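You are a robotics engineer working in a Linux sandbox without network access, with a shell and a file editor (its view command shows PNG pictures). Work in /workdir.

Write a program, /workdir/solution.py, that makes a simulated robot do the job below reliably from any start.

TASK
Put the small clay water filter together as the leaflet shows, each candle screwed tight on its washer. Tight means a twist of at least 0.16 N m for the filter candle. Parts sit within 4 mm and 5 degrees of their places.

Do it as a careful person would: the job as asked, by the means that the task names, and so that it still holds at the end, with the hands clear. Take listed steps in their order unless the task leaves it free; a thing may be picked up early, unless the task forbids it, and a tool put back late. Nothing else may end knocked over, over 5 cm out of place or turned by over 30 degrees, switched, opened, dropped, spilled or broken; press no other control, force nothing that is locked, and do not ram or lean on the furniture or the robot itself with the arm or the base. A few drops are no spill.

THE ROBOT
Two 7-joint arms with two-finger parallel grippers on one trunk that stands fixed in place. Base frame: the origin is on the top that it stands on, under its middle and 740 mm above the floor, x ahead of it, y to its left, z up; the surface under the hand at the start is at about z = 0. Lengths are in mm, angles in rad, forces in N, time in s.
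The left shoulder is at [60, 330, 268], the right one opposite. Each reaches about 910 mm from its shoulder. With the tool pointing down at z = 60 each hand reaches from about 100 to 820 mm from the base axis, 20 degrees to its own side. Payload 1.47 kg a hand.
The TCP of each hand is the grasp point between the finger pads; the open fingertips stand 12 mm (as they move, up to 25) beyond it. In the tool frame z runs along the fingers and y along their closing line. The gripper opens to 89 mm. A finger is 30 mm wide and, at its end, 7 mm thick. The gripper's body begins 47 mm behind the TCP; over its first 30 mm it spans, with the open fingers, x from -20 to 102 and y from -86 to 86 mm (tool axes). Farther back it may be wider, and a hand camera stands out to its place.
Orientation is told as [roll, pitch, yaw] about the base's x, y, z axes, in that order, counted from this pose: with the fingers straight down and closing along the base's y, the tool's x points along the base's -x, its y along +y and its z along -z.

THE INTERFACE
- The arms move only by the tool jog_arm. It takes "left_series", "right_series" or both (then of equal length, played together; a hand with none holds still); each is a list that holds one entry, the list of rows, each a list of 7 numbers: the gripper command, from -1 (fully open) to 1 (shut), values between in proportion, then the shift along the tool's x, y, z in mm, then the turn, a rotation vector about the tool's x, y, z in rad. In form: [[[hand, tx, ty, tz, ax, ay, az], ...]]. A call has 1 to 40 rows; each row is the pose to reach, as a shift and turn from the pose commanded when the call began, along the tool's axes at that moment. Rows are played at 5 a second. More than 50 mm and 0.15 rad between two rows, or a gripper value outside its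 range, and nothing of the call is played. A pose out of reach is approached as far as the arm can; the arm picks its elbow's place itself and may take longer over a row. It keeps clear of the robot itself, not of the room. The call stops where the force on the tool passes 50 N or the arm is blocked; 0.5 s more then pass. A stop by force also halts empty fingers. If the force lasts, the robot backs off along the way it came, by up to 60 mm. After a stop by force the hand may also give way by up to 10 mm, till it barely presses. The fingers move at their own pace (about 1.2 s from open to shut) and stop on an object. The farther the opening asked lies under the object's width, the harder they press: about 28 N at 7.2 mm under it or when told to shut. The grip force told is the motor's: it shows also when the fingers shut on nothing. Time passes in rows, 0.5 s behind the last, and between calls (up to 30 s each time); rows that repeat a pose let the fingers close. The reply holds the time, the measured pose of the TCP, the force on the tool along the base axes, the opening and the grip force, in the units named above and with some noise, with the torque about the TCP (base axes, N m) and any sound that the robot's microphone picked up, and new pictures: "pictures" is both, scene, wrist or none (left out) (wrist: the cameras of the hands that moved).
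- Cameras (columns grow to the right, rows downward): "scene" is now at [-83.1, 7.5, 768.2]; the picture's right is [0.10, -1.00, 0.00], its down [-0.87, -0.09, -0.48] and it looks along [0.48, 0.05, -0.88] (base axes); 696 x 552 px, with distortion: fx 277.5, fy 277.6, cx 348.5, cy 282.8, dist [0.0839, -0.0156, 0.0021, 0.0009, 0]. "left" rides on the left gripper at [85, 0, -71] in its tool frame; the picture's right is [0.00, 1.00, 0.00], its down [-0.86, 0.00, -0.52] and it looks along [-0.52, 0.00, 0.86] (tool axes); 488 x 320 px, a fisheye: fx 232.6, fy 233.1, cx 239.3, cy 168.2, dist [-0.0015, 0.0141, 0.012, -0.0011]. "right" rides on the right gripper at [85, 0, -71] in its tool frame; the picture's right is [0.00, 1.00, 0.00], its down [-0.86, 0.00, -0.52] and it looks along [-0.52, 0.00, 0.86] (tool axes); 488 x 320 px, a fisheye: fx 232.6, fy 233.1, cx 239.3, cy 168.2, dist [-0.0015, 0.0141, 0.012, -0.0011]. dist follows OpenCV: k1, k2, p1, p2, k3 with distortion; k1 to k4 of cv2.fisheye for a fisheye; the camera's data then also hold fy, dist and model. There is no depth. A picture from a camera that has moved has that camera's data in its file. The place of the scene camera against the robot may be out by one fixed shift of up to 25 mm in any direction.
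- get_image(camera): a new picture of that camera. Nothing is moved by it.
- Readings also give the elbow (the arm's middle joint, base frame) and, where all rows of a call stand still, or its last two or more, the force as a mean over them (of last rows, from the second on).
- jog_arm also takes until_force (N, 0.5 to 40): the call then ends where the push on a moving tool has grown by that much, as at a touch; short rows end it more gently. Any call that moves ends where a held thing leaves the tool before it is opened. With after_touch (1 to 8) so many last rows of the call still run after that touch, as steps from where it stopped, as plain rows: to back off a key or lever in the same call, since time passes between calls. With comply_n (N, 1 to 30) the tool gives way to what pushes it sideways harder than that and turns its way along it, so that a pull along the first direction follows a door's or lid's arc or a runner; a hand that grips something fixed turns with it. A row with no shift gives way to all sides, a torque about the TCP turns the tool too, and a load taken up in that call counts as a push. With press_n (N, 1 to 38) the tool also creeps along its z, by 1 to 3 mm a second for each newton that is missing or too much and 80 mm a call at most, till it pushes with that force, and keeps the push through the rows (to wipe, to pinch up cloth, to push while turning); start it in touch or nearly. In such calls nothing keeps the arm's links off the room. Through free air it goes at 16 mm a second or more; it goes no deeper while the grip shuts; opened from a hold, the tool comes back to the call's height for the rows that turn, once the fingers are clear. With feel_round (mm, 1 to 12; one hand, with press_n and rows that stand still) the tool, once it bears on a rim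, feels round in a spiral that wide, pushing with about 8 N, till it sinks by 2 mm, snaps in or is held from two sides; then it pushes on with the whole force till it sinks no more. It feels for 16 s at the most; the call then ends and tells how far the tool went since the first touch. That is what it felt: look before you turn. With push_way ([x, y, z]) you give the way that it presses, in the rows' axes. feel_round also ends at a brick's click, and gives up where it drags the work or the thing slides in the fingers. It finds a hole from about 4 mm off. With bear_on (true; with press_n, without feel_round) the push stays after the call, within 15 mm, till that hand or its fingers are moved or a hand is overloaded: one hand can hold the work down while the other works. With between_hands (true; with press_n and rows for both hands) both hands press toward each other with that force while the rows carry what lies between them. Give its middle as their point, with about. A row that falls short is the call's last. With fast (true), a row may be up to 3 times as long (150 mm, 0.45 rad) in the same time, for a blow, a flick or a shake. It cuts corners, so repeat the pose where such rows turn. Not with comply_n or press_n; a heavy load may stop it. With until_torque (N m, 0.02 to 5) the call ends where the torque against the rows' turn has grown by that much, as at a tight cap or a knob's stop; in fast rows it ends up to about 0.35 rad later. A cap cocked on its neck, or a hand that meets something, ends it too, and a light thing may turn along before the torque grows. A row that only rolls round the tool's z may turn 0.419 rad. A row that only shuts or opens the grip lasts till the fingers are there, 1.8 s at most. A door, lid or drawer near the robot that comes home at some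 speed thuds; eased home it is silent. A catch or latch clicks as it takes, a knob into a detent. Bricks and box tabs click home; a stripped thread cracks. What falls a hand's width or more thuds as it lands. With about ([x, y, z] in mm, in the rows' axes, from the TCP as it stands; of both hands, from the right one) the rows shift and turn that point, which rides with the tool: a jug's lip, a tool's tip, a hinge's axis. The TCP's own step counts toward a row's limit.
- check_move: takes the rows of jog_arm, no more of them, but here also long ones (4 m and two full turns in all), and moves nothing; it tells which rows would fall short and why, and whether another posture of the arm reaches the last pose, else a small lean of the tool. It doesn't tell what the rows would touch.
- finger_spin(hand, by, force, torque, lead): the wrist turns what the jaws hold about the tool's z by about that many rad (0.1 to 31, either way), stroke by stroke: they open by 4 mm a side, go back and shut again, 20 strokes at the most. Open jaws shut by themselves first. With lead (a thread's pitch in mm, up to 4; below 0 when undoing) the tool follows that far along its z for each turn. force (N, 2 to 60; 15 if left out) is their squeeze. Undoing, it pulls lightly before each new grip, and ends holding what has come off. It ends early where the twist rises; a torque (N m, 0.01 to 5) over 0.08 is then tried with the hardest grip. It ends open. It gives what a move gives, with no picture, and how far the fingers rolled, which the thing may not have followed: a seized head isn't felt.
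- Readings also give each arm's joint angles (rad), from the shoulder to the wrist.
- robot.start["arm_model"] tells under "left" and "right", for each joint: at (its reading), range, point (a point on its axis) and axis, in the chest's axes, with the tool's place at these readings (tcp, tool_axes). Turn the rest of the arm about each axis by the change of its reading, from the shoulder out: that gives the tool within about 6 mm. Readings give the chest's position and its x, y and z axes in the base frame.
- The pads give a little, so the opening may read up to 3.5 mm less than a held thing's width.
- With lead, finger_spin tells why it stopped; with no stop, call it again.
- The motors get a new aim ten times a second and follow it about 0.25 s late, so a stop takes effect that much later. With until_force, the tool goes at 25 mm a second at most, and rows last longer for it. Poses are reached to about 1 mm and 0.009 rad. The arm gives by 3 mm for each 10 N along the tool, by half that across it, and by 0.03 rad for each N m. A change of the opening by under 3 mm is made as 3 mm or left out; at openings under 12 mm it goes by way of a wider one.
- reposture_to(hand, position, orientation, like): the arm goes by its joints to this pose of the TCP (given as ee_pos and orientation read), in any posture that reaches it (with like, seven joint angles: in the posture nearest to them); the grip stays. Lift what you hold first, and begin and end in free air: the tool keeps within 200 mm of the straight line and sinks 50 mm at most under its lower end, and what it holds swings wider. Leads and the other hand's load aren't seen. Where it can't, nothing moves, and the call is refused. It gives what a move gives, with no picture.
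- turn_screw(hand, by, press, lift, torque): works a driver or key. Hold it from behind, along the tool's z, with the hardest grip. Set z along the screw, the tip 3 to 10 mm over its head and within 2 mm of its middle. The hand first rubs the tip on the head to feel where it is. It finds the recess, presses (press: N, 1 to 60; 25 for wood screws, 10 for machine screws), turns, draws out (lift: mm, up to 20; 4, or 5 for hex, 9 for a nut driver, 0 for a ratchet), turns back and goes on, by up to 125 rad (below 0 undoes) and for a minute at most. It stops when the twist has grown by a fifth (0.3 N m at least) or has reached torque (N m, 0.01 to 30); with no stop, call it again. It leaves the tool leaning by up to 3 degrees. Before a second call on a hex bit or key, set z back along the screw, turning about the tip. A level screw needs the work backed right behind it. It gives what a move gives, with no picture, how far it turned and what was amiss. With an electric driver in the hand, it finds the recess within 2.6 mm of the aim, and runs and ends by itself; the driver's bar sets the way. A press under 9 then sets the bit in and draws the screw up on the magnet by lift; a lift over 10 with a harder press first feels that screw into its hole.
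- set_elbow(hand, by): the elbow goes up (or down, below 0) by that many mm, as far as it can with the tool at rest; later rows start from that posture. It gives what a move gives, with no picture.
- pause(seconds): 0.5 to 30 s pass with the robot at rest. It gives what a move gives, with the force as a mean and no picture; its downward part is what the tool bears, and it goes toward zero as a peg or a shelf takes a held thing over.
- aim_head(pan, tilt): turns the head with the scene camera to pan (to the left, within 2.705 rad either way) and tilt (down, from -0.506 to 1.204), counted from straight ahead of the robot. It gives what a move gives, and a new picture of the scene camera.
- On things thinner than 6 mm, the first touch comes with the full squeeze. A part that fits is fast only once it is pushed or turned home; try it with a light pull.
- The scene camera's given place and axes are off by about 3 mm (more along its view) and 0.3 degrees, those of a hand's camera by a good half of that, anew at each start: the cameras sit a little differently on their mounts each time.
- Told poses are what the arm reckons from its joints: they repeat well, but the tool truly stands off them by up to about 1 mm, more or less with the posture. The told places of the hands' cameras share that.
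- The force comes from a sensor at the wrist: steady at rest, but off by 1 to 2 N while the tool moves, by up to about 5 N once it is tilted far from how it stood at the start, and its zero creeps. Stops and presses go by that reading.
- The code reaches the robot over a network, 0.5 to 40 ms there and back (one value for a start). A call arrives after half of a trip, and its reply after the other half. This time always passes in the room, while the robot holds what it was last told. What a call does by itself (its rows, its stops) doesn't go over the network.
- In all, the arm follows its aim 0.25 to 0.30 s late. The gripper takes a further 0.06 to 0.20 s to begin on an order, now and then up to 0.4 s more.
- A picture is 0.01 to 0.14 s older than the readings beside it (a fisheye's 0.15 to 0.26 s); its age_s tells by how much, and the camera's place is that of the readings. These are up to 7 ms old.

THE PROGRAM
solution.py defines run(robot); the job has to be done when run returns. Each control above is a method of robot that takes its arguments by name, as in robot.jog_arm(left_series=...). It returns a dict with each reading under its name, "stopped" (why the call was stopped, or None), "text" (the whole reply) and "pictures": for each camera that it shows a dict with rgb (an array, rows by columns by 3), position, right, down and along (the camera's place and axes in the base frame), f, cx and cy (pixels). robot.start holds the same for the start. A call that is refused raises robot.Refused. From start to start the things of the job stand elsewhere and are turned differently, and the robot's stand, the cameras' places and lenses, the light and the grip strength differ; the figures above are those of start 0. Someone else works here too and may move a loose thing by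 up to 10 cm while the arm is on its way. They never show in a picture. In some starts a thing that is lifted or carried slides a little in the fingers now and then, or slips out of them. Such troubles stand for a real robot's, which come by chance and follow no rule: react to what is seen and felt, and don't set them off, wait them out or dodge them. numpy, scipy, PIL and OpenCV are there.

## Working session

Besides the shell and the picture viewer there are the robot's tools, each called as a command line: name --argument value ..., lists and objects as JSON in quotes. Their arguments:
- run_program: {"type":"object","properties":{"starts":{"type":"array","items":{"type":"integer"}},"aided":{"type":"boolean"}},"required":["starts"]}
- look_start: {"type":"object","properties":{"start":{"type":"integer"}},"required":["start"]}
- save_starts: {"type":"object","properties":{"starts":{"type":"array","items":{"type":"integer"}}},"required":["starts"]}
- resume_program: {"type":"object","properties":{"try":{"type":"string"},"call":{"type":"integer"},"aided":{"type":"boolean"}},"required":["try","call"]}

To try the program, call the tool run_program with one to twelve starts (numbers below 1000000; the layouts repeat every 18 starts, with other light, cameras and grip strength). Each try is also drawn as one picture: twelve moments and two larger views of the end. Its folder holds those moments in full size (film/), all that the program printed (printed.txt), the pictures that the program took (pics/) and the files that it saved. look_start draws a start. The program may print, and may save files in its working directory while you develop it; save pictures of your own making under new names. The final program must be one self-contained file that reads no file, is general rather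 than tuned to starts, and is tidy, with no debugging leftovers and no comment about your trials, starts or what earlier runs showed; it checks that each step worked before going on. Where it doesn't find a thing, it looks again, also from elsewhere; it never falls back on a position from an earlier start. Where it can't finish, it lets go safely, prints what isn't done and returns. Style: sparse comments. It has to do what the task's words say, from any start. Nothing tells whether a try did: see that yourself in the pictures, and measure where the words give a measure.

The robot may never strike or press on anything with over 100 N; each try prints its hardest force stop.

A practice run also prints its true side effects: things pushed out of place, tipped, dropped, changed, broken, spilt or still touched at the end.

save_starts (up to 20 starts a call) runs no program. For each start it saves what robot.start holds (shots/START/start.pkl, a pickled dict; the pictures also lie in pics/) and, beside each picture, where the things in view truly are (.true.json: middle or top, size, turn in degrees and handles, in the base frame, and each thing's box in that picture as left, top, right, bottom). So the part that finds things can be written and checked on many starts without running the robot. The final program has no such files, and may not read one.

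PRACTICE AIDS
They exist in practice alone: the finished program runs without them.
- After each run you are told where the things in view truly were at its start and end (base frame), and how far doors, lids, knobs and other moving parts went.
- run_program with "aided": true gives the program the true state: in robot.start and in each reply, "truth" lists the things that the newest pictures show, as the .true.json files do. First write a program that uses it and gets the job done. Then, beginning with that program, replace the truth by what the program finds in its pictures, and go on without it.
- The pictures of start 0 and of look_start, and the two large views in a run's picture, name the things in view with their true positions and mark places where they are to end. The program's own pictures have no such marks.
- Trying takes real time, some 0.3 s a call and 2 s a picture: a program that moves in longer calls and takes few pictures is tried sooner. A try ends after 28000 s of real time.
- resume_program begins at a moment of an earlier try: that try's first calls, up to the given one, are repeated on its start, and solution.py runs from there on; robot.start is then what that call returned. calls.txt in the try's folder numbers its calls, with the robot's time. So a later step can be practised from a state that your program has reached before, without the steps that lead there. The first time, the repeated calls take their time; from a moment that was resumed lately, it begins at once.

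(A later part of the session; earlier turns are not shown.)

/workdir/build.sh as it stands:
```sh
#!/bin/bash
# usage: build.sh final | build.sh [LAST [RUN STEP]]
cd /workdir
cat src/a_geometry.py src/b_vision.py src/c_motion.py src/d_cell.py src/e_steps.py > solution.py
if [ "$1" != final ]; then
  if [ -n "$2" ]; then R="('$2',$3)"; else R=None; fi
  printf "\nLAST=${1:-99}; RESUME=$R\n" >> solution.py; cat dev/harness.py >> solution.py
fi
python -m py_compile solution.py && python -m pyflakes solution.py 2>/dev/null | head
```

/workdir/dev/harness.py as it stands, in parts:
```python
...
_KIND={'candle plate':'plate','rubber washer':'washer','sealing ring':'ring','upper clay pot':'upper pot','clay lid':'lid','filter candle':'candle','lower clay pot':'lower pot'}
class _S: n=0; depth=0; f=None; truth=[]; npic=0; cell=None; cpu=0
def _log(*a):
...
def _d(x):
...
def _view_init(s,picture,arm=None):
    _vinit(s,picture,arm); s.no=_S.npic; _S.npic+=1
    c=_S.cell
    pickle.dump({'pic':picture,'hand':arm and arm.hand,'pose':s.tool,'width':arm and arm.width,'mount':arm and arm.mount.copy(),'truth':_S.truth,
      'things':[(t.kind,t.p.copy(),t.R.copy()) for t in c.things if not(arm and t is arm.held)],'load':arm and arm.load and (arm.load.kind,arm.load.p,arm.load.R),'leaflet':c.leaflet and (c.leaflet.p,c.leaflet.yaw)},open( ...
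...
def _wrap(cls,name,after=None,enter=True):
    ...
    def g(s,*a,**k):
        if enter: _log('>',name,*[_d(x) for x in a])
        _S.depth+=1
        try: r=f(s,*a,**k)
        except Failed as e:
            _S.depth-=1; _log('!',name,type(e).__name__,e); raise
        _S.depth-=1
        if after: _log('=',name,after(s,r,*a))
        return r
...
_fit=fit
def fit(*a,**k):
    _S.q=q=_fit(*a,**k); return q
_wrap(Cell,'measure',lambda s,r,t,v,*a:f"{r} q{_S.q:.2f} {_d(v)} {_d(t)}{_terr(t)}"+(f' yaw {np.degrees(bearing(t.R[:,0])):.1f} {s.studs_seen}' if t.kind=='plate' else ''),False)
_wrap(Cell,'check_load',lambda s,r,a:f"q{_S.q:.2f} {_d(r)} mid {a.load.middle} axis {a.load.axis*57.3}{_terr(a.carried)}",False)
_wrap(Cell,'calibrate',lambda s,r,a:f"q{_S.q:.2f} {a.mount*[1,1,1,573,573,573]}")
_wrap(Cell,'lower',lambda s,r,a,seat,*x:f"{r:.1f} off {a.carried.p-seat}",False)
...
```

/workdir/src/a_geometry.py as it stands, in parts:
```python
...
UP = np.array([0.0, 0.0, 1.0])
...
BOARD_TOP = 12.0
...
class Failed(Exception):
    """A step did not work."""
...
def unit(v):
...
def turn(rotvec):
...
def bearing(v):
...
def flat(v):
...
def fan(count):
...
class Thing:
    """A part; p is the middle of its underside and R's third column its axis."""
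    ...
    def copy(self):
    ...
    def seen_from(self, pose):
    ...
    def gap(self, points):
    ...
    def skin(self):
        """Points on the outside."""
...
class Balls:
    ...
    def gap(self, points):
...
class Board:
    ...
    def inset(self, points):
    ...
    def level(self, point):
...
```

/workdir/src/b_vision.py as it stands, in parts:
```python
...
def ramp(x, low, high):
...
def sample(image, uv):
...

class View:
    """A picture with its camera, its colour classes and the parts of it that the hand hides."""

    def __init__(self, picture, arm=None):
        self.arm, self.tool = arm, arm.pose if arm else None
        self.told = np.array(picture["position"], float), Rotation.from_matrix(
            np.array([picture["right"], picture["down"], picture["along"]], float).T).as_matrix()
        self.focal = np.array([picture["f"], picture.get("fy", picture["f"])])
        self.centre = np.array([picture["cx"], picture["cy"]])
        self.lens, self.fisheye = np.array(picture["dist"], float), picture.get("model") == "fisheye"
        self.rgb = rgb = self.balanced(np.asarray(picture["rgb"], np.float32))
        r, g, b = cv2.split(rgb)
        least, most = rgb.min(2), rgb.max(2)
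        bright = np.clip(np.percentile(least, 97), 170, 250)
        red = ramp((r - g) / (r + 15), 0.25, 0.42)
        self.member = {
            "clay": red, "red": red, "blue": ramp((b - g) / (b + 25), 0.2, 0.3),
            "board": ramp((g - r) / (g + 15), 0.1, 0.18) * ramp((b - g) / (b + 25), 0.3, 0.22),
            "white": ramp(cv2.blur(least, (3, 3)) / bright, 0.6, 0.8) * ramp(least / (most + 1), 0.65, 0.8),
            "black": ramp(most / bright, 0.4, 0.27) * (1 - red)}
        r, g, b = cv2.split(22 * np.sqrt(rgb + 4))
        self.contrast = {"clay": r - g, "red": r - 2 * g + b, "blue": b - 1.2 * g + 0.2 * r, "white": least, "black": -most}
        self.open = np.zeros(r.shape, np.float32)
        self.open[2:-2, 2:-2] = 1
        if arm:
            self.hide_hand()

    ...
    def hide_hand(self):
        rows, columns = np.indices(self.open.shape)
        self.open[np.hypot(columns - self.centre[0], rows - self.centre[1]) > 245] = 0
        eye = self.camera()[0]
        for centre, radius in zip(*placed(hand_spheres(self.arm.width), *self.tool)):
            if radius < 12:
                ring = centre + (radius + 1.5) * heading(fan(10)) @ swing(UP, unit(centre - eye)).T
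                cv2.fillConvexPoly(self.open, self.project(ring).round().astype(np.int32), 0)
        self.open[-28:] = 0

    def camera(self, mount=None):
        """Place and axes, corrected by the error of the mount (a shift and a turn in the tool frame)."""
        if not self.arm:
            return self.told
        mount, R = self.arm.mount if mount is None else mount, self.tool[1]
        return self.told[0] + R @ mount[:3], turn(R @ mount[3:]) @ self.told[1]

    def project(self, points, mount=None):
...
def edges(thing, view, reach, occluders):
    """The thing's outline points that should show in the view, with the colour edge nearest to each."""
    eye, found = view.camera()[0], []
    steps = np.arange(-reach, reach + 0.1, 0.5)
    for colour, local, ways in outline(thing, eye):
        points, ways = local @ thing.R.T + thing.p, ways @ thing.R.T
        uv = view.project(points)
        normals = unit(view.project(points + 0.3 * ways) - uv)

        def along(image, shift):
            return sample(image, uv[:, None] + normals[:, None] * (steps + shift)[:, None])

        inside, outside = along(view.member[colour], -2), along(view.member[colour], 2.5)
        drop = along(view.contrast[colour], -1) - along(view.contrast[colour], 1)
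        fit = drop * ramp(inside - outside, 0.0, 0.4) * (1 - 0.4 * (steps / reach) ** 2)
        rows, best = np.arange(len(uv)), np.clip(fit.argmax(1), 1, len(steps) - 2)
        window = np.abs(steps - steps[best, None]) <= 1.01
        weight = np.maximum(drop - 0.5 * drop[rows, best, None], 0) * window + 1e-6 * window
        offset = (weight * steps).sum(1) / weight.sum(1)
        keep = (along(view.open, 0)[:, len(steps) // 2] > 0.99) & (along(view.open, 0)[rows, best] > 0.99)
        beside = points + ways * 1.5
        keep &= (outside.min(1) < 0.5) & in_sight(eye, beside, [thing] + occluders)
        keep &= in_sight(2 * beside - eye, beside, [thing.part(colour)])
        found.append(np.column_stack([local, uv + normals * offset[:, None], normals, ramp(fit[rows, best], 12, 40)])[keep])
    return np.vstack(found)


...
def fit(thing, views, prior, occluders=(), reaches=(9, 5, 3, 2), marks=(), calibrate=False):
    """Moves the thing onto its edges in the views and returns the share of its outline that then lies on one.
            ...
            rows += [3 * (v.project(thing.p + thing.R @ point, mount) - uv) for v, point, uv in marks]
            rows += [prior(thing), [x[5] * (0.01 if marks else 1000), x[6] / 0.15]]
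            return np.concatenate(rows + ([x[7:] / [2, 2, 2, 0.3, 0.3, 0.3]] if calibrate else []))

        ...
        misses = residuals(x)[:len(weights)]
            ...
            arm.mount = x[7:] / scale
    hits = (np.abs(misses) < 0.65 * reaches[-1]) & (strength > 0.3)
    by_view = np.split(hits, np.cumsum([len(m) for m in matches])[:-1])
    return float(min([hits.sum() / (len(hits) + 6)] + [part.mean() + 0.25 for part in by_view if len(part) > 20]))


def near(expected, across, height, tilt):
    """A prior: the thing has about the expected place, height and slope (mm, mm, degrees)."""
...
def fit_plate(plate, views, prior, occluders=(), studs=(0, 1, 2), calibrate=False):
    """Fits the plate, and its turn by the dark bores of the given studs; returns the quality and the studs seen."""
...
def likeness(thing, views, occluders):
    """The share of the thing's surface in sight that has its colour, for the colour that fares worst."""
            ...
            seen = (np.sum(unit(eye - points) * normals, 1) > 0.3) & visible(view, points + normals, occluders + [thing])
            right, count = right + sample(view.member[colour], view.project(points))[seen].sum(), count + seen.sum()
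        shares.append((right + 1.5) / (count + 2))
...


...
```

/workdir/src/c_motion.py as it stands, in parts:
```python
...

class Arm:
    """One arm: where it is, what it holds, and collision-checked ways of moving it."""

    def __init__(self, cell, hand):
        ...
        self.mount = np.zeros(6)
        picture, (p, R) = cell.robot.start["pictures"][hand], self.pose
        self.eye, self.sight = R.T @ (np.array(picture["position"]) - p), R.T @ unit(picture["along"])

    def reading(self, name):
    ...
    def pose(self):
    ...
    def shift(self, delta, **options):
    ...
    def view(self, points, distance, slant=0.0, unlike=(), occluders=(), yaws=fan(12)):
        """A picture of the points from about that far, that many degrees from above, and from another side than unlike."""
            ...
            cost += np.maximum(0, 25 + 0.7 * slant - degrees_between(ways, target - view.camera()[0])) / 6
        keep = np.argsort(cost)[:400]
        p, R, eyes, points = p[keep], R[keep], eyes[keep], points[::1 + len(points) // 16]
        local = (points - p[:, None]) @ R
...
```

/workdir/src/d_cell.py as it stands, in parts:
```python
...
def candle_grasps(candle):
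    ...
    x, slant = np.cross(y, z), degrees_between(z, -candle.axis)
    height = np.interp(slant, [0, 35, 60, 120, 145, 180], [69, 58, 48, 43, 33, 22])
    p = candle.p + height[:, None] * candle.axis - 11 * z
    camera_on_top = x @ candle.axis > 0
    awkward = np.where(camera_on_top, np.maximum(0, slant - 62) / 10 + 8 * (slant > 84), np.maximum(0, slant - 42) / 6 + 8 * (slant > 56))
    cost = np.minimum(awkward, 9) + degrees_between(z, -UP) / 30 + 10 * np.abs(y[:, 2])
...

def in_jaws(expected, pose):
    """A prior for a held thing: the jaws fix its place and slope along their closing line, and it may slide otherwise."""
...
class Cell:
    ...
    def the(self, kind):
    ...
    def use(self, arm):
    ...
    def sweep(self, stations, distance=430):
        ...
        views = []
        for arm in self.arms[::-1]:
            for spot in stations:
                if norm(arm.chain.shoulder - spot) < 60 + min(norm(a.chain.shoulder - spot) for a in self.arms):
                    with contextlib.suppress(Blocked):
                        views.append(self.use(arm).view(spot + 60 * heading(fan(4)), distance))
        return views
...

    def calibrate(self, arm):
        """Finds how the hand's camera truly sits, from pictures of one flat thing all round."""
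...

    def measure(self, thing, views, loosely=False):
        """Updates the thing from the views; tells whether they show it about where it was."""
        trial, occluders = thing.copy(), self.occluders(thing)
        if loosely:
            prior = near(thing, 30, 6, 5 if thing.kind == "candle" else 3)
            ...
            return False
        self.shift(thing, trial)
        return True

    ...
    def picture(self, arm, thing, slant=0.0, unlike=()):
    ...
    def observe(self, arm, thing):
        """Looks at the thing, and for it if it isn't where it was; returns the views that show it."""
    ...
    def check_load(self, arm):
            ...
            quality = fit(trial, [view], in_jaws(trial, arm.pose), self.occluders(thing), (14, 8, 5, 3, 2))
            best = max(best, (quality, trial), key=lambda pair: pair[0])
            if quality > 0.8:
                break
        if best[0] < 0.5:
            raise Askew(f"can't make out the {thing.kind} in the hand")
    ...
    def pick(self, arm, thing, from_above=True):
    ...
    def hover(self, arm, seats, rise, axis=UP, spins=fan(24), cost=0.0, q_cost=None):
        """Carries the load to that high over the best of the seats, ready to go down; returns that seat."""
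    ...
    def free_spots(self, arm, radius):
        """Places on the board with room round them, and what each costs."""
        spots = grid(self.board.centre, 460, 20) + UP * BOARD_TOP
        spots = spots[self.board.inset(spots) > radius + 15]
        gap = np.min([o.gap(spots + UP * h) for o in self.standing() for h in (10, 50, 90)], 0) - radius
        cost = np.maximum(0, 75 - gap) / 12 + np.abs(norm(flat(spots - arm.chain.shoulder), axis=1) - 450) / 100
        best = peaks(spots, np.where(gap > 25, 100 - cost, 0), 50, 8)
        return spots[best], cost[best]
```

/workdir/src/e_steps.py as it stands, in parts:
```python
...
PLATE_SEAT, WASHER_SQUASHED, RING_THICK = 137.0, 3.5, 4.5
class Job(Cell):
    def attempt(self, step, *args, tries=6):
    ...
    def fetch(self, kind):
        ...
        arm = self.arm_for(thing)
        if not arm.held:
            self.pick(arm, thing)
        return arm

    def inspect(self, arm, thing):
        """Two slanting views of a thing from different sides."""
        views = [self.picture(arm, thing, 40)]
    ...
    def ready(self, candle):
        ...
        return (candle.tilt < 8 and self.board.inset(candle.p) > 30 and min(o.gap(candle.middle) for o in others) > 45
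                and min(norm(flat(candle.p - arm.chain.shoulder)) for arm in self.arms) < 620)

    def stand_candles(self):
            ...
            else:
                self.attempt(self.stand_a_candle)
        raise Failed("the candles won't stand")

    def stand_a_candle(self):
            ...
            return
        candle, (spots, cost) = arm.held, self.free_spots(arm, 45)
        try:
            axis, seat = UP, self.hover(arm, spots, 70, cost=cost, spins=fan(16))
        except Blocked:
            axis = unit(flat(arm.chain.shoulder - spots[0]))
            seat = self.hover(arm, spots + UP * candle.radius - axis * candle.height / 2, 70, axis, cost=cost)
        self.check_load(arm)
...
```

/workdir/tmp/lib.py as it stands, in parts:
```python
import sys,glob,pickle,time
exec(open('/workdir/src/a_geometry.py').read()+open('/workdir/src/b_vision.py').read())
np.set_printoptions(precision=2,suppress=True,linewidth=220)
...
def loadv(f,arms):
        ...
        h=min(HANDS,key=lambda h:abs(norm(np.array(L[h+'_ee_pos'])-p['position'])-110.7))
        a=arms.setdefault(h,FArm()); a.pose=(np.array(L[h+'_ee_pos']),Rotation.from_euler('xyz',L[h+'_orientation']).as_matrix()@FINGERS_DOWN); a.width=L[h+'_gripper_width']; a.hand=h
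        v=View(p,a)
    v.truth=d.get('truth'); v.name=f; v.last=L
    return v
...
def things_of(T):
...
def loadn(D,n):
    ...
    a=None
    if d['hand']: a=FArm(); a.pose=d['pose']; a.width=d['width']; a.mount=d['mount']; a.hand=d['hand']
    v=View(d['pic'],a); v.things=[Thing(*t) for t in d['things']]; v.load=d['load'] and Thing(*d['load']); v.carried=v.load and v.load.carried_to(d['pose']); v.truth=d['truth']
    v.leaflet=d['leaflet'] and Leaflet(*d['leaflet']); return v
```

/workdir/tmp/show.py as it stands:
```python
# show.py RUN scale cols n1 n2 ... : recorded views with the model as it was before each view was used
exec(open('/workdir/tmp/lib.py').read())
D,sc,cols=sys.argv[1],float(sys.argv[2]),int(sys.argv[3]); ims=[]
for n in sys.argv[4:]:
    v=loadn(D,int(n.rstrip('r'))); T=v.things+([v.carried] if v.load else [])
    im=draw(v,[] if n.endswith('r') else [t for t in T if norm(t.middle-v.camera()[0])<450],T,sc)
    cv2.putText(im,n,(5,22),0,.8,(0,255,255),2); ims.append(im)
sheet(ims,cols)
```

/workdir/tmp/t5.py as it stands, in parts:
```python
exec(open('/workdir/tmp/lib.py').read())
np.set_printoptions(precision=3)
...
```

```bash
cd /workdir && python - <<'EOF'
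s=open('src/b_vision.py').read()
s=s.replace('''class View:''','''def camera_pose(picture):
    axes = np.array([picture["right"], picture["down"], picture["along"]], float).T
    return np.array(picture["position"], float), Rotation.from_matrix(axes).as_matrix()


class View:''')
s=s.replace('''        self.arm, self.tool = arm, arm.pose if arm else None
        self.told = np.array(picture["position"], float), Rotation.from_matrix(
            np.array([picture["right"], picture["down"], picture["along"]], float).T).as_matrix()
''','''        self.arm, self.pose = arm, arm.pose if arm else camera_pose(picture)
''')
s=s.replace('''            return self.told
        mount, R = self.arm.mount if mount is None else mount, self.tool[1]
        return self.told[0] + R @ mount[:3], turn(R @ mount[3:]) @ self.told[1]
''','''            return self.pose
        mount, (p, R) = self.arm.mount if mount is None else mount, self.pose
        return p + R @ (self.arm.eye + mount[:3]), R @ turn(mount[3:]) @ self.arm.eye_axes
''').replace("*self.tool)","*self.pose)")
s=s.replace('''            "white": ramp(cv2.blur(least, (3, 3)) / bright, 0.6, 0.8) * ramp(least / (most + 1), 0.65, 0.8),
''','''            "white": ramp(cv2.blur(least, (3, 3)) / bright, 0.6, 0.8) * grey,
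''').replace('''        red = ramp((r - g) / (r + 15), 0.25, 0.42)
''','''        red, grey = ramp((r - g) / (r + 15), 0.25, 0.42), ramp(least / (most + 1), 0.65, 0.8)
''').replace('''        r, g, b = cv2.split(22 * np.sqrt(rgb + 4))
        self.contrast = {"clay": r - g, "red": r - 2 * g + b, "blue": b - 1.2 * g + 0.2 * r, "white": least, "black": -most}
''','''        self.shaded = {**self.member, "white": 0.6 * self.member["white"] + 0.4 * grey * ramp(least / bright, 0.1, 0.25)}
        r, g, b = cv2.split(22 * np.sqrt(rgb + 4))
        self.contrast = {"clay": r - g, "red": r - 2 * g + b, "blue": b - 1.2 * g + 0.2 * r,
                         "white": 1.4 * least - 0.4 * most, "black": -most}
''')
s=s.replace("inside, outside = along(view.member[colour], -2), along(view.member[colour], 2.5)","inside, outside = along(view.shaded[colour], -2), along(view.shaded[colour], 2.5)")
s=s.replace("keep &= (outside.min(1) < 0.5)","keep &= (outside.min(1) < 0.7)")
s=s.replace("sample(view.member[colour], view.project(points))[seen].sum()","sample(view.shaded[colour], view.project(points))[seen].sum()")
s=s.replace('''    hits = (np.abs(misses) < 0.65 * reaches[-1]) & (strength > 0.3)
''','''    slack = [np.full(len(m), max(0.65 * reaches[-1], 220 / norm(v.camera()[0] - thing.middle))) for v, m in zip(views, matches)]
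    hits = (np.abs(misses) < np.concatenate(slack)) & (strength > 0.3)
''')
s=s.replace('''    steps = np.arange(-reach, reach + 0.1, 0.5)
''','''    reach = max(reach, np.ceil(330 / norm(eye - thing.middle)))
    steps = np.arange(-reach, reach + 0.1, 0.5)
''')
open('src/b_vision.py','w').write(s)
m=open('src/c_motion.py').read()
m=m.replace('''        picture, (p, R) = cell.robot.start["pictures"][hand], self.pose
        self.eye, self.sight = R.T @ (np.array(picture["position"]) - p), R.T @ unit(picture["along"])
''','''        (eye, axes), (p, R) = camera_pose(cell.robot.start["pictures"][hand]), self.pose
        self.eye, self.eye_axes, self.sight = R.T @ (eye - p), R.T @ axes, R.T @ axes[:, 2]
''')
open('src/c_motion.py','w').write(m)
h=open('dev/harness.py').read()
h=h.replace("'pose':s.tool,","'pose':s.pose,'eye':arm and (arm.eye,arm.eye_axes),")
h=h.replace("            _S.n+=1\n","            _S.n+=1\n            if _S.n>BUDGET or _S.fails>FAILS: raise RuntimeError('dev budget')\n").replace("cpu=0","cpu=0; fails=0")
h=h.replace("class _S:","BUDGET=1100; FAILS=7\nclass _S:")
h=h.replace("        if enter: _log(","        if name=='recover': _S.fails+=1\n        if enter: _log(")
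h=h.replace('''    _S.q=q=_fit(*a,**k); return q''','''    _S.q=q=_fit(*a,**k); _S.qs=getattr(_S,'qs',[])[-8:]+[q]; return q''')
open('dev/harness.py','w').write(h)
l=open('tmp/lib.py').read()
l=l.replace("a.hand=h\n","a.hand=h\n        if not hasattr(a,'eye'): e,ax=camera_pose(p); a.eye=np.array([85,0,-70.7]); a.eye_axes=a.pose[1].T@ax\n")
l=l.replace("a.hand=d['hand']\n","a.hand=d['hand']; a.eye,a.eye_axes=d.get('eye') or (np.array([85,0,-70.7]),d['pose'][1].T@camera_pose(d['pic'])[1])\n")
l=l.replace("exec(open('/workdir/src/a_geometry.py').read()+open('/workdir/src/b_vision.py').read())","exec(''.join(open(f).read() for f in sorted(glob.glob('/workdir/src/*.py'))))")
open('tmp/lib.py','w').write(l)
EOF
cat > tmp/t6.py <<'EOF'
exec(open('/workdir/tmp/lib.py').read())
D='016_start3'
for ns,kind in (([8,9,10,11],'plate'),([13,14,15,16],'plate')):
    vs=[loadn(D,n) for n in ns]; a=vs[0].arm; a.mount=np.zeros(6)
    for v in vs: v.arm=a
    t=[t for t in vs[0].things if t.kind==kind][0]; tr=Thing(kind,flat(t.p)+UP*12)
    print(fit_plate(tr,vs,near(tr,30,.5,.3),[o for o in vs[0].things if o is not t],calibrate=True),tr.p,a.mount*[1,1,1,57,57,57])
M=a.mount
for n in (19,20,24,25,28,29,32,33):
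    v=loadn(D,n); v.arm.mount=M
    if not v.load: continue
    t=v.carried; q=fit(t,[v],in_jaws(t,v.pose),v.things,(14,8,5,3,2)); l=t.seen_from(v.pose); print(n,round(q,2),l.middle,l.axis*57.3)
for n in (17,18,21,22,23,26,27,30,31):
    v=loadn(D,n); v.arm.mount=M
    t=min([t for t in v.things if t.kind=='candle'],key=lambda t:norm(t.middle-v.pose[0])); o=min(things_of(v.truth),key=lambda x:norm(x.middle-t.middle))
    q=fit(t,[v],near(t,30,.7,.4),v.things,(14,8,5,3,2)); print(n,round(q,2),round(likeness(t,[v],[x for x in v.things if x is not t]),2),t.middle-o.middle)
EOF
python tmp/t6.py
```

```text
(0.9802371541501976, [0, 1, 2]) [ 116.74 -144.8    12.05] [ 0.22  0.38  0.68 -0.08  0.01 -0.09]
(0.974308300395257, [0, 1, 2]) [ 115.41 -143.68   12.32] [-0.71 -0.61 -2.65 -0.09  0.08 -0.1 ]
19 0.81 [ 0.32 -0.42 11.4 ] [-57.29   0.09   0.97]
20 0.74 [ 0.06 -0.27 11.86] [-57.29   0.29   1.13]
24 0.73 [-0.38 -0.33 11.17] [56.62  0.12 -8.8 ]
25 0.6 [-0.53 -0.2  11.08] [56.63 -0.12 -8.72]
28 0.7 [-0.5  -0.34 10.65] [56.7   0.16 -8.26]
29 0.61 [-0.89 -0.13 10.86] [56.77 -0.05 -7.81]
32 0.72 [-0.93 -0.37 11.48] [56.82  0.28 -7.41]
33 0.6 [-1.25 -0.19 11.66] [56.87 -0.05 -7.01]
17 0.88 0.95 [-0.53 -0.92  0.92]
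18 0.9 0.95 [-0.79 -0.34  1.  ]
21 0.9 0.95 [-1.15  0.97  0.89]
22 0.9 0.95 [-2.62 -0.25  1.07]
23 0.87 0.87 [-2.16  0.68  0.98]
26 0.91 0.95 [-2.55 -0.04  0.48]
27 0.86 0.89 [-1.86  0.38  0.4 ]
30 0.9 0.95 [-2.67 -0.49  0.4 ]
31 0.87 0.91 [-2.22  0.01  0.43]
```

```bash
cd /workdir && cat > tmp/ed.py <<'EOF'
def ed(f,*pairs):
    p='/workdir/'+f; s=open(p).read()
    for a,b in zip(pairs[::2],pairs[1::2]):
        assert s.count(a)==1,(f,s.count(a),a)
        s=s.replace(a,b)
    open(p,'w').write(s)
def cut(f,a,b,new):
    p='/workdir/'+f; s=open(p).read(); i=s.index(a); j=s.index(b,i) if b else len(s)
    open(p,'w').write(s[:i]+new+s[j:])
EOF
python - <<'EOF'
exec(open('/workdir/tmp/ed.py').read())
ed('src/d_cell.py',
"[0, 35, 60, 120, 145, 180], [69, 58, 48, 43, 33, 22]","[0, 35, 60, 95, 120, 145, 180], [69, 60, 56, 60, 43, 33, 22]",
"8 * (slant > 84)","8 * (slant > 92)",
'''            best = max(best, (quality, trial), key=lambda pair: pair[0])
            if quality > 0.8:
                break
        if best[0] < 0.5:''','''            if quality > best[0] + 0.1:
                best = quality, trial
            if quality > 0.7:
                break
        if best[0] < 0.45:''',
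'''        spots = spots[self.board.inset(spots) > radius + 15]
''','''        spots = spots[(self.board.inset(spots) > radius + 14) & (norm(flat(spots - arm.chain.shoulder), axis=1) < 670)]
''',
"np.maximum(0, 75 - gap) / 12","np.maximum(0, 60 - gap) / 15",
"np.where(gap > 25, 100 - cost, 0), 50, 8)","np.where(gap > 30, 100 - cost, 0), 45, 10)",
'''        for arm in self.arms[::-1]:
            self.calibrate(self.use(arm))
''','''        for arm in self.arms[::-1]:
            thing = max(self.the("plate"), self.the("lid"), key=lambda t: t.p[1] * arm.chain.shoulder[1])
            self.observe(self.use(arm), thing)
            self.calibrate(arm, thing, self.board.level(thing.p))
''')
cut('src/d_cell.py','    def calibrate(','    def measure(','''    def calibrate(self, arm, thing, level):
        """Finds how the hand's camera truly sits, from pictures all round a thing that lies flat at that level."""
        facing, before = bearing(thing.p - arm.chain.shoulder) + np.pi, arm.mount
        views = [arm.view(thing.skin(), distance, slant, (), self.occluders(thing), facing + way + np.array([-0.25, 0, 0.25]))
                 for way, distance, slant in ((2.3, 200, 25), (0.8, 300, 15), (-0.8, 200, 25), (-2.3, 300, 15))]
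        trial = Thing(thing.kind, flat(thing.p) + UP * level, turn(UP * bearing(thing.R[:, 0])))
        prior = near(trial, 30, 0.5, 0.3)
        if self.match(trial, thing, views, prior, calibrate=True) < 0.75:
            arm.mount = before
            raise Failed(f"can't check the {arm.hand} camera on the {thing.kind}")
        self.shift(thing, trial)

    def match(self, trial, thing, views, prior, calibrate=False):
        """Fits a copy of the thing to the views."""
        occluders = self.occluders(thing)
        if thing.kind != "plate":
            return fit(trial, views, prior, occluders, (16, 9, 5, 3, 2), calibrate=calibrate)
        free = [i for i, stud in enumerate(thing.studs) if all(t.gap(stud) > 0 for t in self.mounted if t.kind == "candle")]
        quality, self.studs_seen = fit_plate(trial, views, prior, occluders, free, calibrate)
        return quality

''')
cut('src/d_cell.py','        trial, occluders = thing.copy(), self.occluders(thing)\n        if loosely','        self.shift(thing, trial)\n        return True','''        trial = thing.copy()
        prior = near(thing, 30, 6, 5 if thing.kind == "candle" else 3) if loosely else near(thing, 30, 0.7, 0.4)
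        if not views or self.match(trial, thing, views, prior) < 0.6 or likeness(trial, views, self.occluders(thing)) < 0.4:
            return False
''')
ed('src/c_motion.py','''        keep = np.argsort(cost)[:400]
        p, R, eyes''','''        cost += np.maximum(0, SAFE_HEIGHT - p[:, 2]) / 5
        keep = np.argsort(cost)[:400]
        p, R, eyes''',"class Arm:","SAFE_HEIGHT = 185.0\n\n\nclass Arm:")
ed('src/e_steps.py',"for arm in self.arms) < 620)","for arm in self.arms) < 700)",
'''        candle, (spots, cost) = arm.held, self.free_spots(arm, 45)
        try:
            axis, seat = UP, self.hover(arm, spots, 70, cost=cost, spins=fan(16))
        except Blocked:
            axis = unit(flat(arm.chain.shoulder - spots[0]))
''','''        candle = arm.held
        try:
            spots, cost = self.free_spots(arm, candle.radius)
            axis, seat = UP, self.hover(arm, spots, 70, cost=cost)
        except Blocked:
            spots, cost = self.free_spots(arm, candle.height / 2)
            axis = unit(flat(arm.chain.shoulder - self.board.centre))
''',
'''        if not arm.held:
            self.pick(arm, candle)
        views = self.sight_stud''','''        if not arm.held:
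            if not stud:
                self.observe(arm, plate)
                self.calibrate(arm, plate, BOARD_TOP + PLATE_SEAT)
            self.pick(arm, candle)
        views = self.sight_stud''',
'''                self.attempt(self.stand_a_candle)
''','''                self.attempt(self.stand_a_candle, tries=3)
''')
ed('dev/harness.py',"lambda s,r,a:f\"q{_S.q:.2f} {a.mount","lambda s,r,a,*x:f\"q{_S.q:.2f} {a.mount",
'lambda s,r,a:f"q{_S.q:.2f} {_d(r)} mid','lambda s,r,a:f"q{_S.qs[0]:.2f}/{max(_S.qs):.2f} {_d(r)} mid',
"        if name=='recover'","        if name=='check_load': _S.qs=[]\n        if name=='recover'")
EOF
./build.sh
```

```text
(no output)
```

run_program --starts '[3]' --aided true

```text
start 3: the program ran to its end; ended at 343 s after 209 calls; force stops 0; side effects: filter candle0 is still touched; picture: runs/017_start3/film.png
truly, at the start (base frame, mm): candle plate middle [117.0, -145.0, 27.0], turned 45.0 degrees; rubber washer middle [197.0, -327.0, 21.0], turned 45.0 degrees; rubber washer middle [236.0, -287.0, 21.0], turned 45.0 degrees; rubber washer middle [276.0, -247.0, 21.0], turned 45.0 degrees; sealing ring middle [325.0, -134.0, 23.0], turned 45.0 degrees; upper clay pot middle [598.0, 336.0, 71.0], turned 45.0 degrees; clay lid middle [587.0, 127.0, 35.0], turned 45.0 degrees; filter candle middle [748.0, 309.0, 34.0], turned -122.0 degrees; filter candle middle [707.0, 207.0, 34.0], turned 69.0 degrees; filter candle middle [480.0, 203.0, 34.0], turned -36.0 degrees; lower clay pot middle [393.0, 59.0, 85.0], turned 45.0 degrees; filter board middle [407.0, 46.0, 10.0], turned 45.0 degrees; filter leaflet middle [414.0, 448.0, 133.0], turned 44.0 degrees
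truly, at the end (base frame, mm): candle plate middle [117.0, -145.0, 27.0], turned 45.0 degrees; rubber washer middle [197.0, -327.0, 21.0], turned 45.0 degrees; rubber washer middle [236.0, -287.0, 21.0], turned 45.0 degrees; rubber washer middle [276.0, -247.0, 21.0], turned 45.0 degrees; sealing ring middle [325.0, -134.0, 23.0], turned 45.0 degrees; upper clay pot middle [598.0, 336.0, 71.0], turned 45.0 degrees; clay lid middle [587.0, 127.0, 35.0], turned 45.0 degrees; filter candle middle [748.0, 314.0, 83.0], turned -119.0 degrees; filter candle middle [708.0, 208.0, 34.0], turned 69.0 degrees; filter candle middle [481.0, 202.0, 34.0], turned -36.0 degrees; filter leaflet middle [414.0, 448.0, 133.0], turned 44.0 degrees; lower clay pot middle [393.0, 59.0, 85.0], turned 45.0 degrees; filter board middle [407.0, 46.0, 10.0], turned 45.0 degrees
can't make out the candle in the hand; trying again
can't make out the candle in the hand; trying again
can't make out the candle in the hand; trying again
can't make out the candle in the hand; trying again
can't make out the candle in the hand; trying again
can't make out the candle in the hand; trying again
can't make out the candle in the hand; trying again
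can't make out the candle in the hand; trying again
.py", line 1330, in hover
    arm.travel(q)
    ~~~~~~~~~~^^^
  File "solution.py", line 954, in travel
    self.cell.reply = self.robot.reposture_to(
                      ~~~~~~~~~~~~~~~~~~~~~~~^
        hand=self.hand, position=p.tolist(), like=q.tolist(),
        ^^^^^^^^^^^^^^^^^^^^^^^^^^^^^^^^^^^^^^^^^^^^^^^^^^^^^
        orientation=Rotation.from_matrix(R @ FINGERS_DOWN).as_euler("xyz").tolist())
        ^^^^^^^^^^^^^^^^^^^^^^^^^^^^^^^^^^^^^^^^^^^^^^^^^^^^^^^^^^^^^^^^^^^^^^^^^^^^
  File "solution.py", line 1768, in call
    if _S.n>BUDGET or _S.fails>FAILS: raise RuntimeError('dev budget')
                                      ^^^^^^^^^^^^^^^^^^^^^^^^^^^^^^^^
RuntimeError: dev budget
```

```bash
cd /workdir; cat > lg.sh <<'EOF'
#!/bin/bash
# lg.sh RUN FROM TO [all]: log lines between call numbers; without "all" plain moves are left out
awk -v a=${2:-0} -v b=${3:-9999} -v all=$4 '($1+0>=a && $1+0<=b || $1 !~ /^[0-9]+$/) && (all!="" || $2!="." || /STOP/)' /workdir/runs/$1*/log.txt | grep -v "find_missing\|> observe\|> align\|> hover\|> let_go" | sed -E 's/STOP stopped in row ([0-9]+).*(force on the tool changed|torque).*/STOP \1 \2/; s/ +/ /g; s/\[ /[/g; s/ \]/]/g' | cut -c1-${W:-170}
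EOF
chmod +x lg.sh; ./lg.sh 017 | head -150
```

```text
 0 #### step 0 call 0 cpu 1
 25 > hunt [lower pot,upper pot,lid,plate]
 30 = measure True q0.88 [v7] <plate [116.6 -145.3 30.1] tilt 3.6> err[-0.4 -0.3 3.1] tt0 ty45.0 yaw 14.7 [0, 1, 2]
 30 > calibrate R <plate [116.6 -145.3 30.1] tilt 3.6> 12
 42 = calibrate q0.98 [-0.2 0.9 0.5 -0.2 -0.6 -0.3]
 47 = measure True q0.95 [v12] <lid [586.8 126. 33.1] tilt 0.3> err[-0.2 -1. -1.9] tt0 ty45.0
 47 > calibrate L <lid [586.8 126. 33.1] tilt 0.3> 12
 59 = calibrate q0.99 [-1.3 0.4 -1. -0.1 -1. -0.1]
 59 = measure True q0.99 [v1,v2,v3,v4] <lower pot [370.1 82. 84.4] tilt 1.1> err[-1. 1. -0.6] tt0 ty45.0
 59 = measure True q0.96 [v4,v5,v6] <upper pot [596. 335.6 71.] tilt 0.5> err[-2. -0.4 -0.] tt0 ty45.0
 59 = measure True q0.99 [v2,v3,v4,v5] <lid [584.9 127.4 35.4] tilt 0.8> err[-2.1 0.4 0.4] tt0 ty45.0
 59 = measure True q0.95 [v1,v2,v3] <plate [116.7 -143.6 28.9] tilt 0.2> err[-0.3 1.4 1.9] tt0 ty45.0 yaw 13.4 [0, 1]
 59 #### step 1 call 59 cpu 15
 59 > stand_a_candle
 59 > pick L <candle [746.2 308. 34.1] tilt 89.8>
 63 = measure True q0.91 [v17] <candle [746.9 307.4 34.] tilt 89.8> err[-1.1 -1.6 0.] tt90 ty-122.0
 63 = approach [732.8 312.4 44.5] z[2.4 2. -9.5] x[-8.3 5.5 -0.9] cost 5.8 q[0.1 0.6 0. 1.6 -0.3 0.7 2.9]
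 67 = measure True q0.88 [v17,v18] <candle [747.1 307.5 34.2] tilt 90.7> err[-0.9 -1.5 0.2] tt90 ty-122.0
 73 ! check_load Askew can't make out the candle in the hand
 73 ! pick Askew can't make out the candle in the hand
 73 ! stand_a_candle Askew can't make out the candle in the hand
 73 > recover can't make out the candle in the hand 2
 73 > put_back L
 73 = approach [733.2 312.9 44.2] z[2.4 1.7 -9.6] x[-8.3 5.4 -1.1] cost 1.1 q[0.1 0.7 0. 1.5 -0.3 0.7 2.9]
 75 . jog l t115 [733.2 313.4 44.] w 43.6 g 27.8 F [0.3 0. 0.] Mz 0.03 q7 2.86 {'until_force': 3.0} STOP 28 force on the tool changed
 75 = lower -0.1 off [-0. 0.5 -0.1]
 78 > stand_a_candle
 78 > pick L <candle [747. 308. 34.] tilt 90.8>
 82 = measure True q0.94 [v20] <candle [748. 308.8 34.] tilt 90.8> err[-1. -1.2 -0.] tt90 ty-121.0
 82 = approach [733.8 313.6 44.2] z[2.4 2. -9.5] x[-8.4 5.4 -1.] cost 5.9 q[0.1 0.6 0. 1.6 -0.3 0.7 2.9]
 85 = measure True q0.86 [v20,v21] <candle [748.1 308.9 34.] tilt 90.7> err[-0.9 -1.1 -0.] tt90 ty-121.0
 91 ! check_load Askew can't make out the candle in the hand
 91 ! pick Askew can't make out the candle in the hand
 91 ! stand_a_candle Askew can't make out the candle in the hand
 91 > recover can't make out the candle in the hand 1
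 91 > put_back L
 91 = approach [734. 314. 44.3] z[2.4 2.1 -9.5] x[-8.4 5.3 -0.9] cost 1.2 q[0.1 0.7 0. 1.5 -0.4 0.7 2.9]
 93 . jog l t145 [733.9 313.7 44.5] w 43.6 g 27.6 F [0.3 0. -0.3] Mz 0.01 q7 2.91 {'until_force': 3.0} STOP 27 force on the tool changed
 93 = lower 0.4 off [-0. -0.3 0.4]
 96 > stand_a_candle
 96 > pick L <candle [748.1 308.6 34.2] tilt 90.8>
 100 = measure True q0.94 [v23] <candle [748.3 309.5 34.2] tilt 90.8> err[-0.7 -1.5 0.2] tt90 ty-121.0
 100 = approach [734. 314.2 44.5] z[2.4 2. -9.5] x[-8.4 5.3 -1.] cost 5.8 q[0.1 0.6 0. 1.6 -0.3 0.7 2.9]
 103 = measure True q0.88 [v23,v24] <candle [748.2 309.6 34.] tilt 90.1> err[-0.8 -1.4 -0.] tt90 ty-121.0
 109 ! check_load Askew can't make out the candle in the hand
 109 ! pick Askew can't make out the candle in the hand
 109 ! stand_a_candle Askew can't make out the candle in the hand
 109 > recover can't make out the candle in the hand 5
 109 > put_back L
 109 = approach [733.7 314.3 44.6] z[2.3 2.1 -9.5] x[-8.5 5.3 -0.9] cost 1.2 q[0.1 0.7 0. 1.5 -0.4 0.7 2.9]
 111 . jog l t173 [733.5 314.3 44.5] w 43.6 g 27.5 F [0.4 -0.1 0.] Mz 0.02 q7 2.92 {'until_force': 3.0} STOP 27 force on the tool changed
 111 = lower -0.1 off [-0.2 0. -0.1]
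 114 > stand_a_candle
 114 > pick L <candle [748. 309.6 33.9] tilt 90.1>
 118 = measure True q0.91 [v26] <candle [749.1 311.4 33.8] tilt 90.1> err[-0.9 -1.6 -0.2] tt90 ty-120.0
 118 = approach [734.8 316. 44.2] z[2.4 2. -9.5] x[-8.4 5.3 -1.] cost 5.8 q[0.1 0.6 0. 1.6 -0.3 0.7 2.9]
 121 = measure True q0.86 [v26,v27] <candle [749.1 311.4 33.7] tilt 90.5> err[-0.9 -1.6 -0.3] tt90 ty-120.0
 127 = check_load q0.48/0.49 v28 mid [-13.6 -0. 12.9] axis [57. -0.1 -5.4] err[0. -1.5 -1.] tt90 ty-120.0
 127 = approach [337.3 -131.5 72.] z[-9.7 -2.1 -0.9] x[-0.9 -0.2 10.] cost 7.5 q[0.6 1.1 0. 1. 1. 2.1 -2.4]
 131 ! check_load Askew can't make out the candle in the hand
 131 ! stand_a_candle Askew can't make out the candle in the hand
 131 > recover can't make out the candle in the hand 2
 131 > put_back L
 131 = approach [734.6 315.9 44.5] z[2.4 2.1 -9.5] x[-8.4 5.3 -1.] cost 1.2 q[0.1 0.7 0. 1.5 -0.4 0.7 2.9]
 134 . jog l t219 [735.1 316.2 44.] w 43.6 g 28.1 F [-0.1 0.1 0.2] Mz 0.03 q7 2.92 {'until_force': 3.0} STOP 28 force on the tool changed
 134 = lower -0.5 off [0.5 0.2 -0.5]
 137 > stand_a_candle
 137 > pick L <candle [749.7 311.7 33.1] tilt 90.6>
 141 = measure True q0.92 [v30] <candle [748.7 311.7 33.1] tilt 90.6> err[-0.3 -1.3 -0.9] tt90 ty-120.0
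 141 = approach [734.4 316.3 43.5] z[2.4 2. -9.5] x[-8.5 5.2 -1.] cost 5.8 q[0.1 0.6 0. 1.6 -0.3 0.7 2.9]
 144 = measure True q0.88 [v30,v31] <candle [748.8 311.8 33.5] tilt 90.7> err[-0.2 -1.2 -0.5] tt90 ty-120.0
 150 ! check_load Askew can't make out the candle in the hand
 150 ! pick Askew can't make out the candle in the hand
 150 ! stand_a_candle Askew can't make out the candle in the hand
 150 > recover can't make out the candle in the hand 1
 150 > put_back L
 150 = approach [734.3 316.5 44.] z[2.4 2.1 -9.5] x[-8.5 5.2 -1.] cost 1.2 q[0.1 0.7 0. 1.5 -0.4 0.7 2.9]
 152 . jog l t248 [734.1 316.9 44.] w 43.6 g 27.5 F [0.1 -0.3 0.1] Mz 0.03 q7 2.94 {'until_force': 3.0} STOP 27 force on the tool changed
 152 = lower 0.2 off [-0.1 0.3 0.2]
 155 > stand_a_candle
 155 > pick L <candle [748.7 312.2 33.6] tilt 90.8>
 159 = measure True q0.94 [v33] <candle [748.7 312.6 33.6] tilt 90.8> err[-0.3 -1.4 -0.4] tt90 ty-120.0
 159 = approach [734.4 317.2 43.9] z[2.4 2. -9.5] x[-8.5 5.2 -1.] cost 5.8 q[0.1 0.6 0. 1.6 -0.3 0.7 2.9]
 162 = measure True q0.88 [v33,v34] <candle [748.7 312.7 33.2] tilt 90.4> err[-0.3 -1.3 -0.8] tt90 ty-120.0
 168 ! check_load Askew can't make out the candle in the hand
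 168 ! pick Askew can't make out the candle in the hand
 168 ! stand_a_candle Askew can't make out the candle in the hand
 168 > recover can't make out the candle in the hand 4
 168 > put_back L
 168 = approach [734.3 317.4 43.9] z[2.3 2.1 -9.5] x[-8.5 5.1 -0.9] cost 1.2 q[0.1 0.7 0. 1.5 -0.3 0.7 2.9]
 170 . jog l t277 [734.4 317.8 43.7] w 43.6 g 27.5 F [0.2 -0.2 0.4] Mz 0.03 q7 2.92 {'until_force': 3.0} STOP 28 force on the tool changed
 170 = lower -0.2 off [0.1 0.4 -0.2]
 173 > stand_a_candle
 173 > pick L <candle [748.8 313.1 33.] tilt 90.4>
 177 = measure True q0.92 [v36] <candle [748.3 313.3 33.] tilt 90.4> err[-0.7 -1.7 -1.] tt90 ty-119.0
 177 = approach [734. 317.8 43.4] z[2.4 2. -9.5] x[-8.5 5.1 -1.] cost 5.7 q[0.1 0.6 0. 1.6 -0.3 0.7 2.9]
 180 = measure True q0.87 [v36,v37] <candle [748.4 313.3 33.6] tilt 90.6> err[-0.6 -1.7 -0.4] tt90 ty-119.0
 186 = check_load q0.49/0.49 v38 mid [-13.9 0. 12.8] axis [57. -0.2 -6.3] err[-0.5 -1.6 0.] tt90 ty-119.0
 186 = approach [336.9 -131.4 72.5] z[-9.7 -2.3 -1.1] x[-1.1 -0.2 9.9] cost 7.5 q[0.6 1.1 0. 1.1 1. 2.1 -2.4]
 190 ! check_load Askew can't make out the candle in the hand
 190 ! stand_a_candle Askew can't make out the candle in the hand
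 190 > recover can't make out the candle in the hand 2
 190 > put_back L
 190 = approach [733.4 318. 44.1] z[2.5 1.9 -9.5] x[-8.5 5.2 -1.1] cost 1.2 q[0.1 0.7 0. 1.6 -0.3 0.7 2.9]
 193 . jog l t322 [733.1 317.9 44.] w 43.6 g 27.7 F [0.8 -0.7 -0.1] Mz 0.03 q7 2.92 {'until_force': 3.0} STOP 27 force on the tool changed
 193 = lower 0.1 off [-0.2 -0.1 0.1]
 196 > stand_a_candle
 196 > pick L <candle [748.1 313.1 33.5] tilt 90.8>
 200 = measure True q0.91 [v40] <candle [747.5 313. 33.4] tilt 90.8> err[-0.5 -1. -0.6] tt90 ty-120.0
 200 = approach [733.1 317.5 43.7] z[2.4 2. -9.5] x[-8.5 5.2 -1.] cost 5.8 q[0.1 0.6 0. 1.6 -0.3 0.7 2.9]
 203 = measure True q0.87 [v40,v41] <candle [747.5 313.1 33.8] tilt 90.8> err[-0.5 -0.9 -0.2] tt90 ty-120.0
 209 ! check_load Askew can't make out the candle in the hand
 209 ! pick Askew can't make out the candle in the hand
 209 ! stand_a_candle Askew can't make out the candle in the hand
 209 > recover can't make out the candle in the hand 1
 209 > put_back L
 209 = approach [733. 317.5 44.4] z[2.4 2.1 -9.5] x[-8.5 5.1 -1.] cost 1.2 q[0.1 0.7 0. 1.5 -0.3 0.7 2.9]
 210 Traceback (most recent call last):
 File "solution.py", line 1376, in attempt
 return step(*args)
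 File "solution.py", line 1793, in g
 try: r=f(s,*a,**k)
 ~^^^^^^^^^^
 File "solution.py", line 1440, in stand_a_candle
 arm = next((arm for arm in self.arms if arm.held), None) or self.take_a_candle()
 ~~~~~~~~~~~~~~~~~~^^
 File "solution.py", line 1465, in take_a_candle
 self.pick(arm, candle, from_above=False)
 ~~~~~~~~~^^^^^^^^^^^^^^^^^^^^^^^^^^^^^^^
 File "solution.py", line 1793, in g
 try: r=f(s,*a,**k)
 ~^^^^^^^^^^
 File "solution.py", line 1321, in pick
 self.check_load(arm)
 ~~~~~~~~~~~~~~~^^^^^
 File "solution.py", line 1793, in g
 try: r=f(s,*a,**k)
 ~^^^^^^^^^^
 File "solution.py", line 1271, in check_load
 raise Askew(f"can't make out the {thing.kind} in the hand")
<run_path>.Askew: can't make out the candle in the hand

During handling of the above exception, another exception occurred:

Traceback (most recent call last):
 File "solution.py", line 1843, in run
 try: _run(_Robot(robot))
 ~~~~^^^^^^^^^^^^^^^
 File "solution.py", line 1728, in run
 job.attempt(step)
```

```bash
cd /workdir && python tmp/show.py 017_start3 1.6 2 19 29
```

```text
(no output)
```

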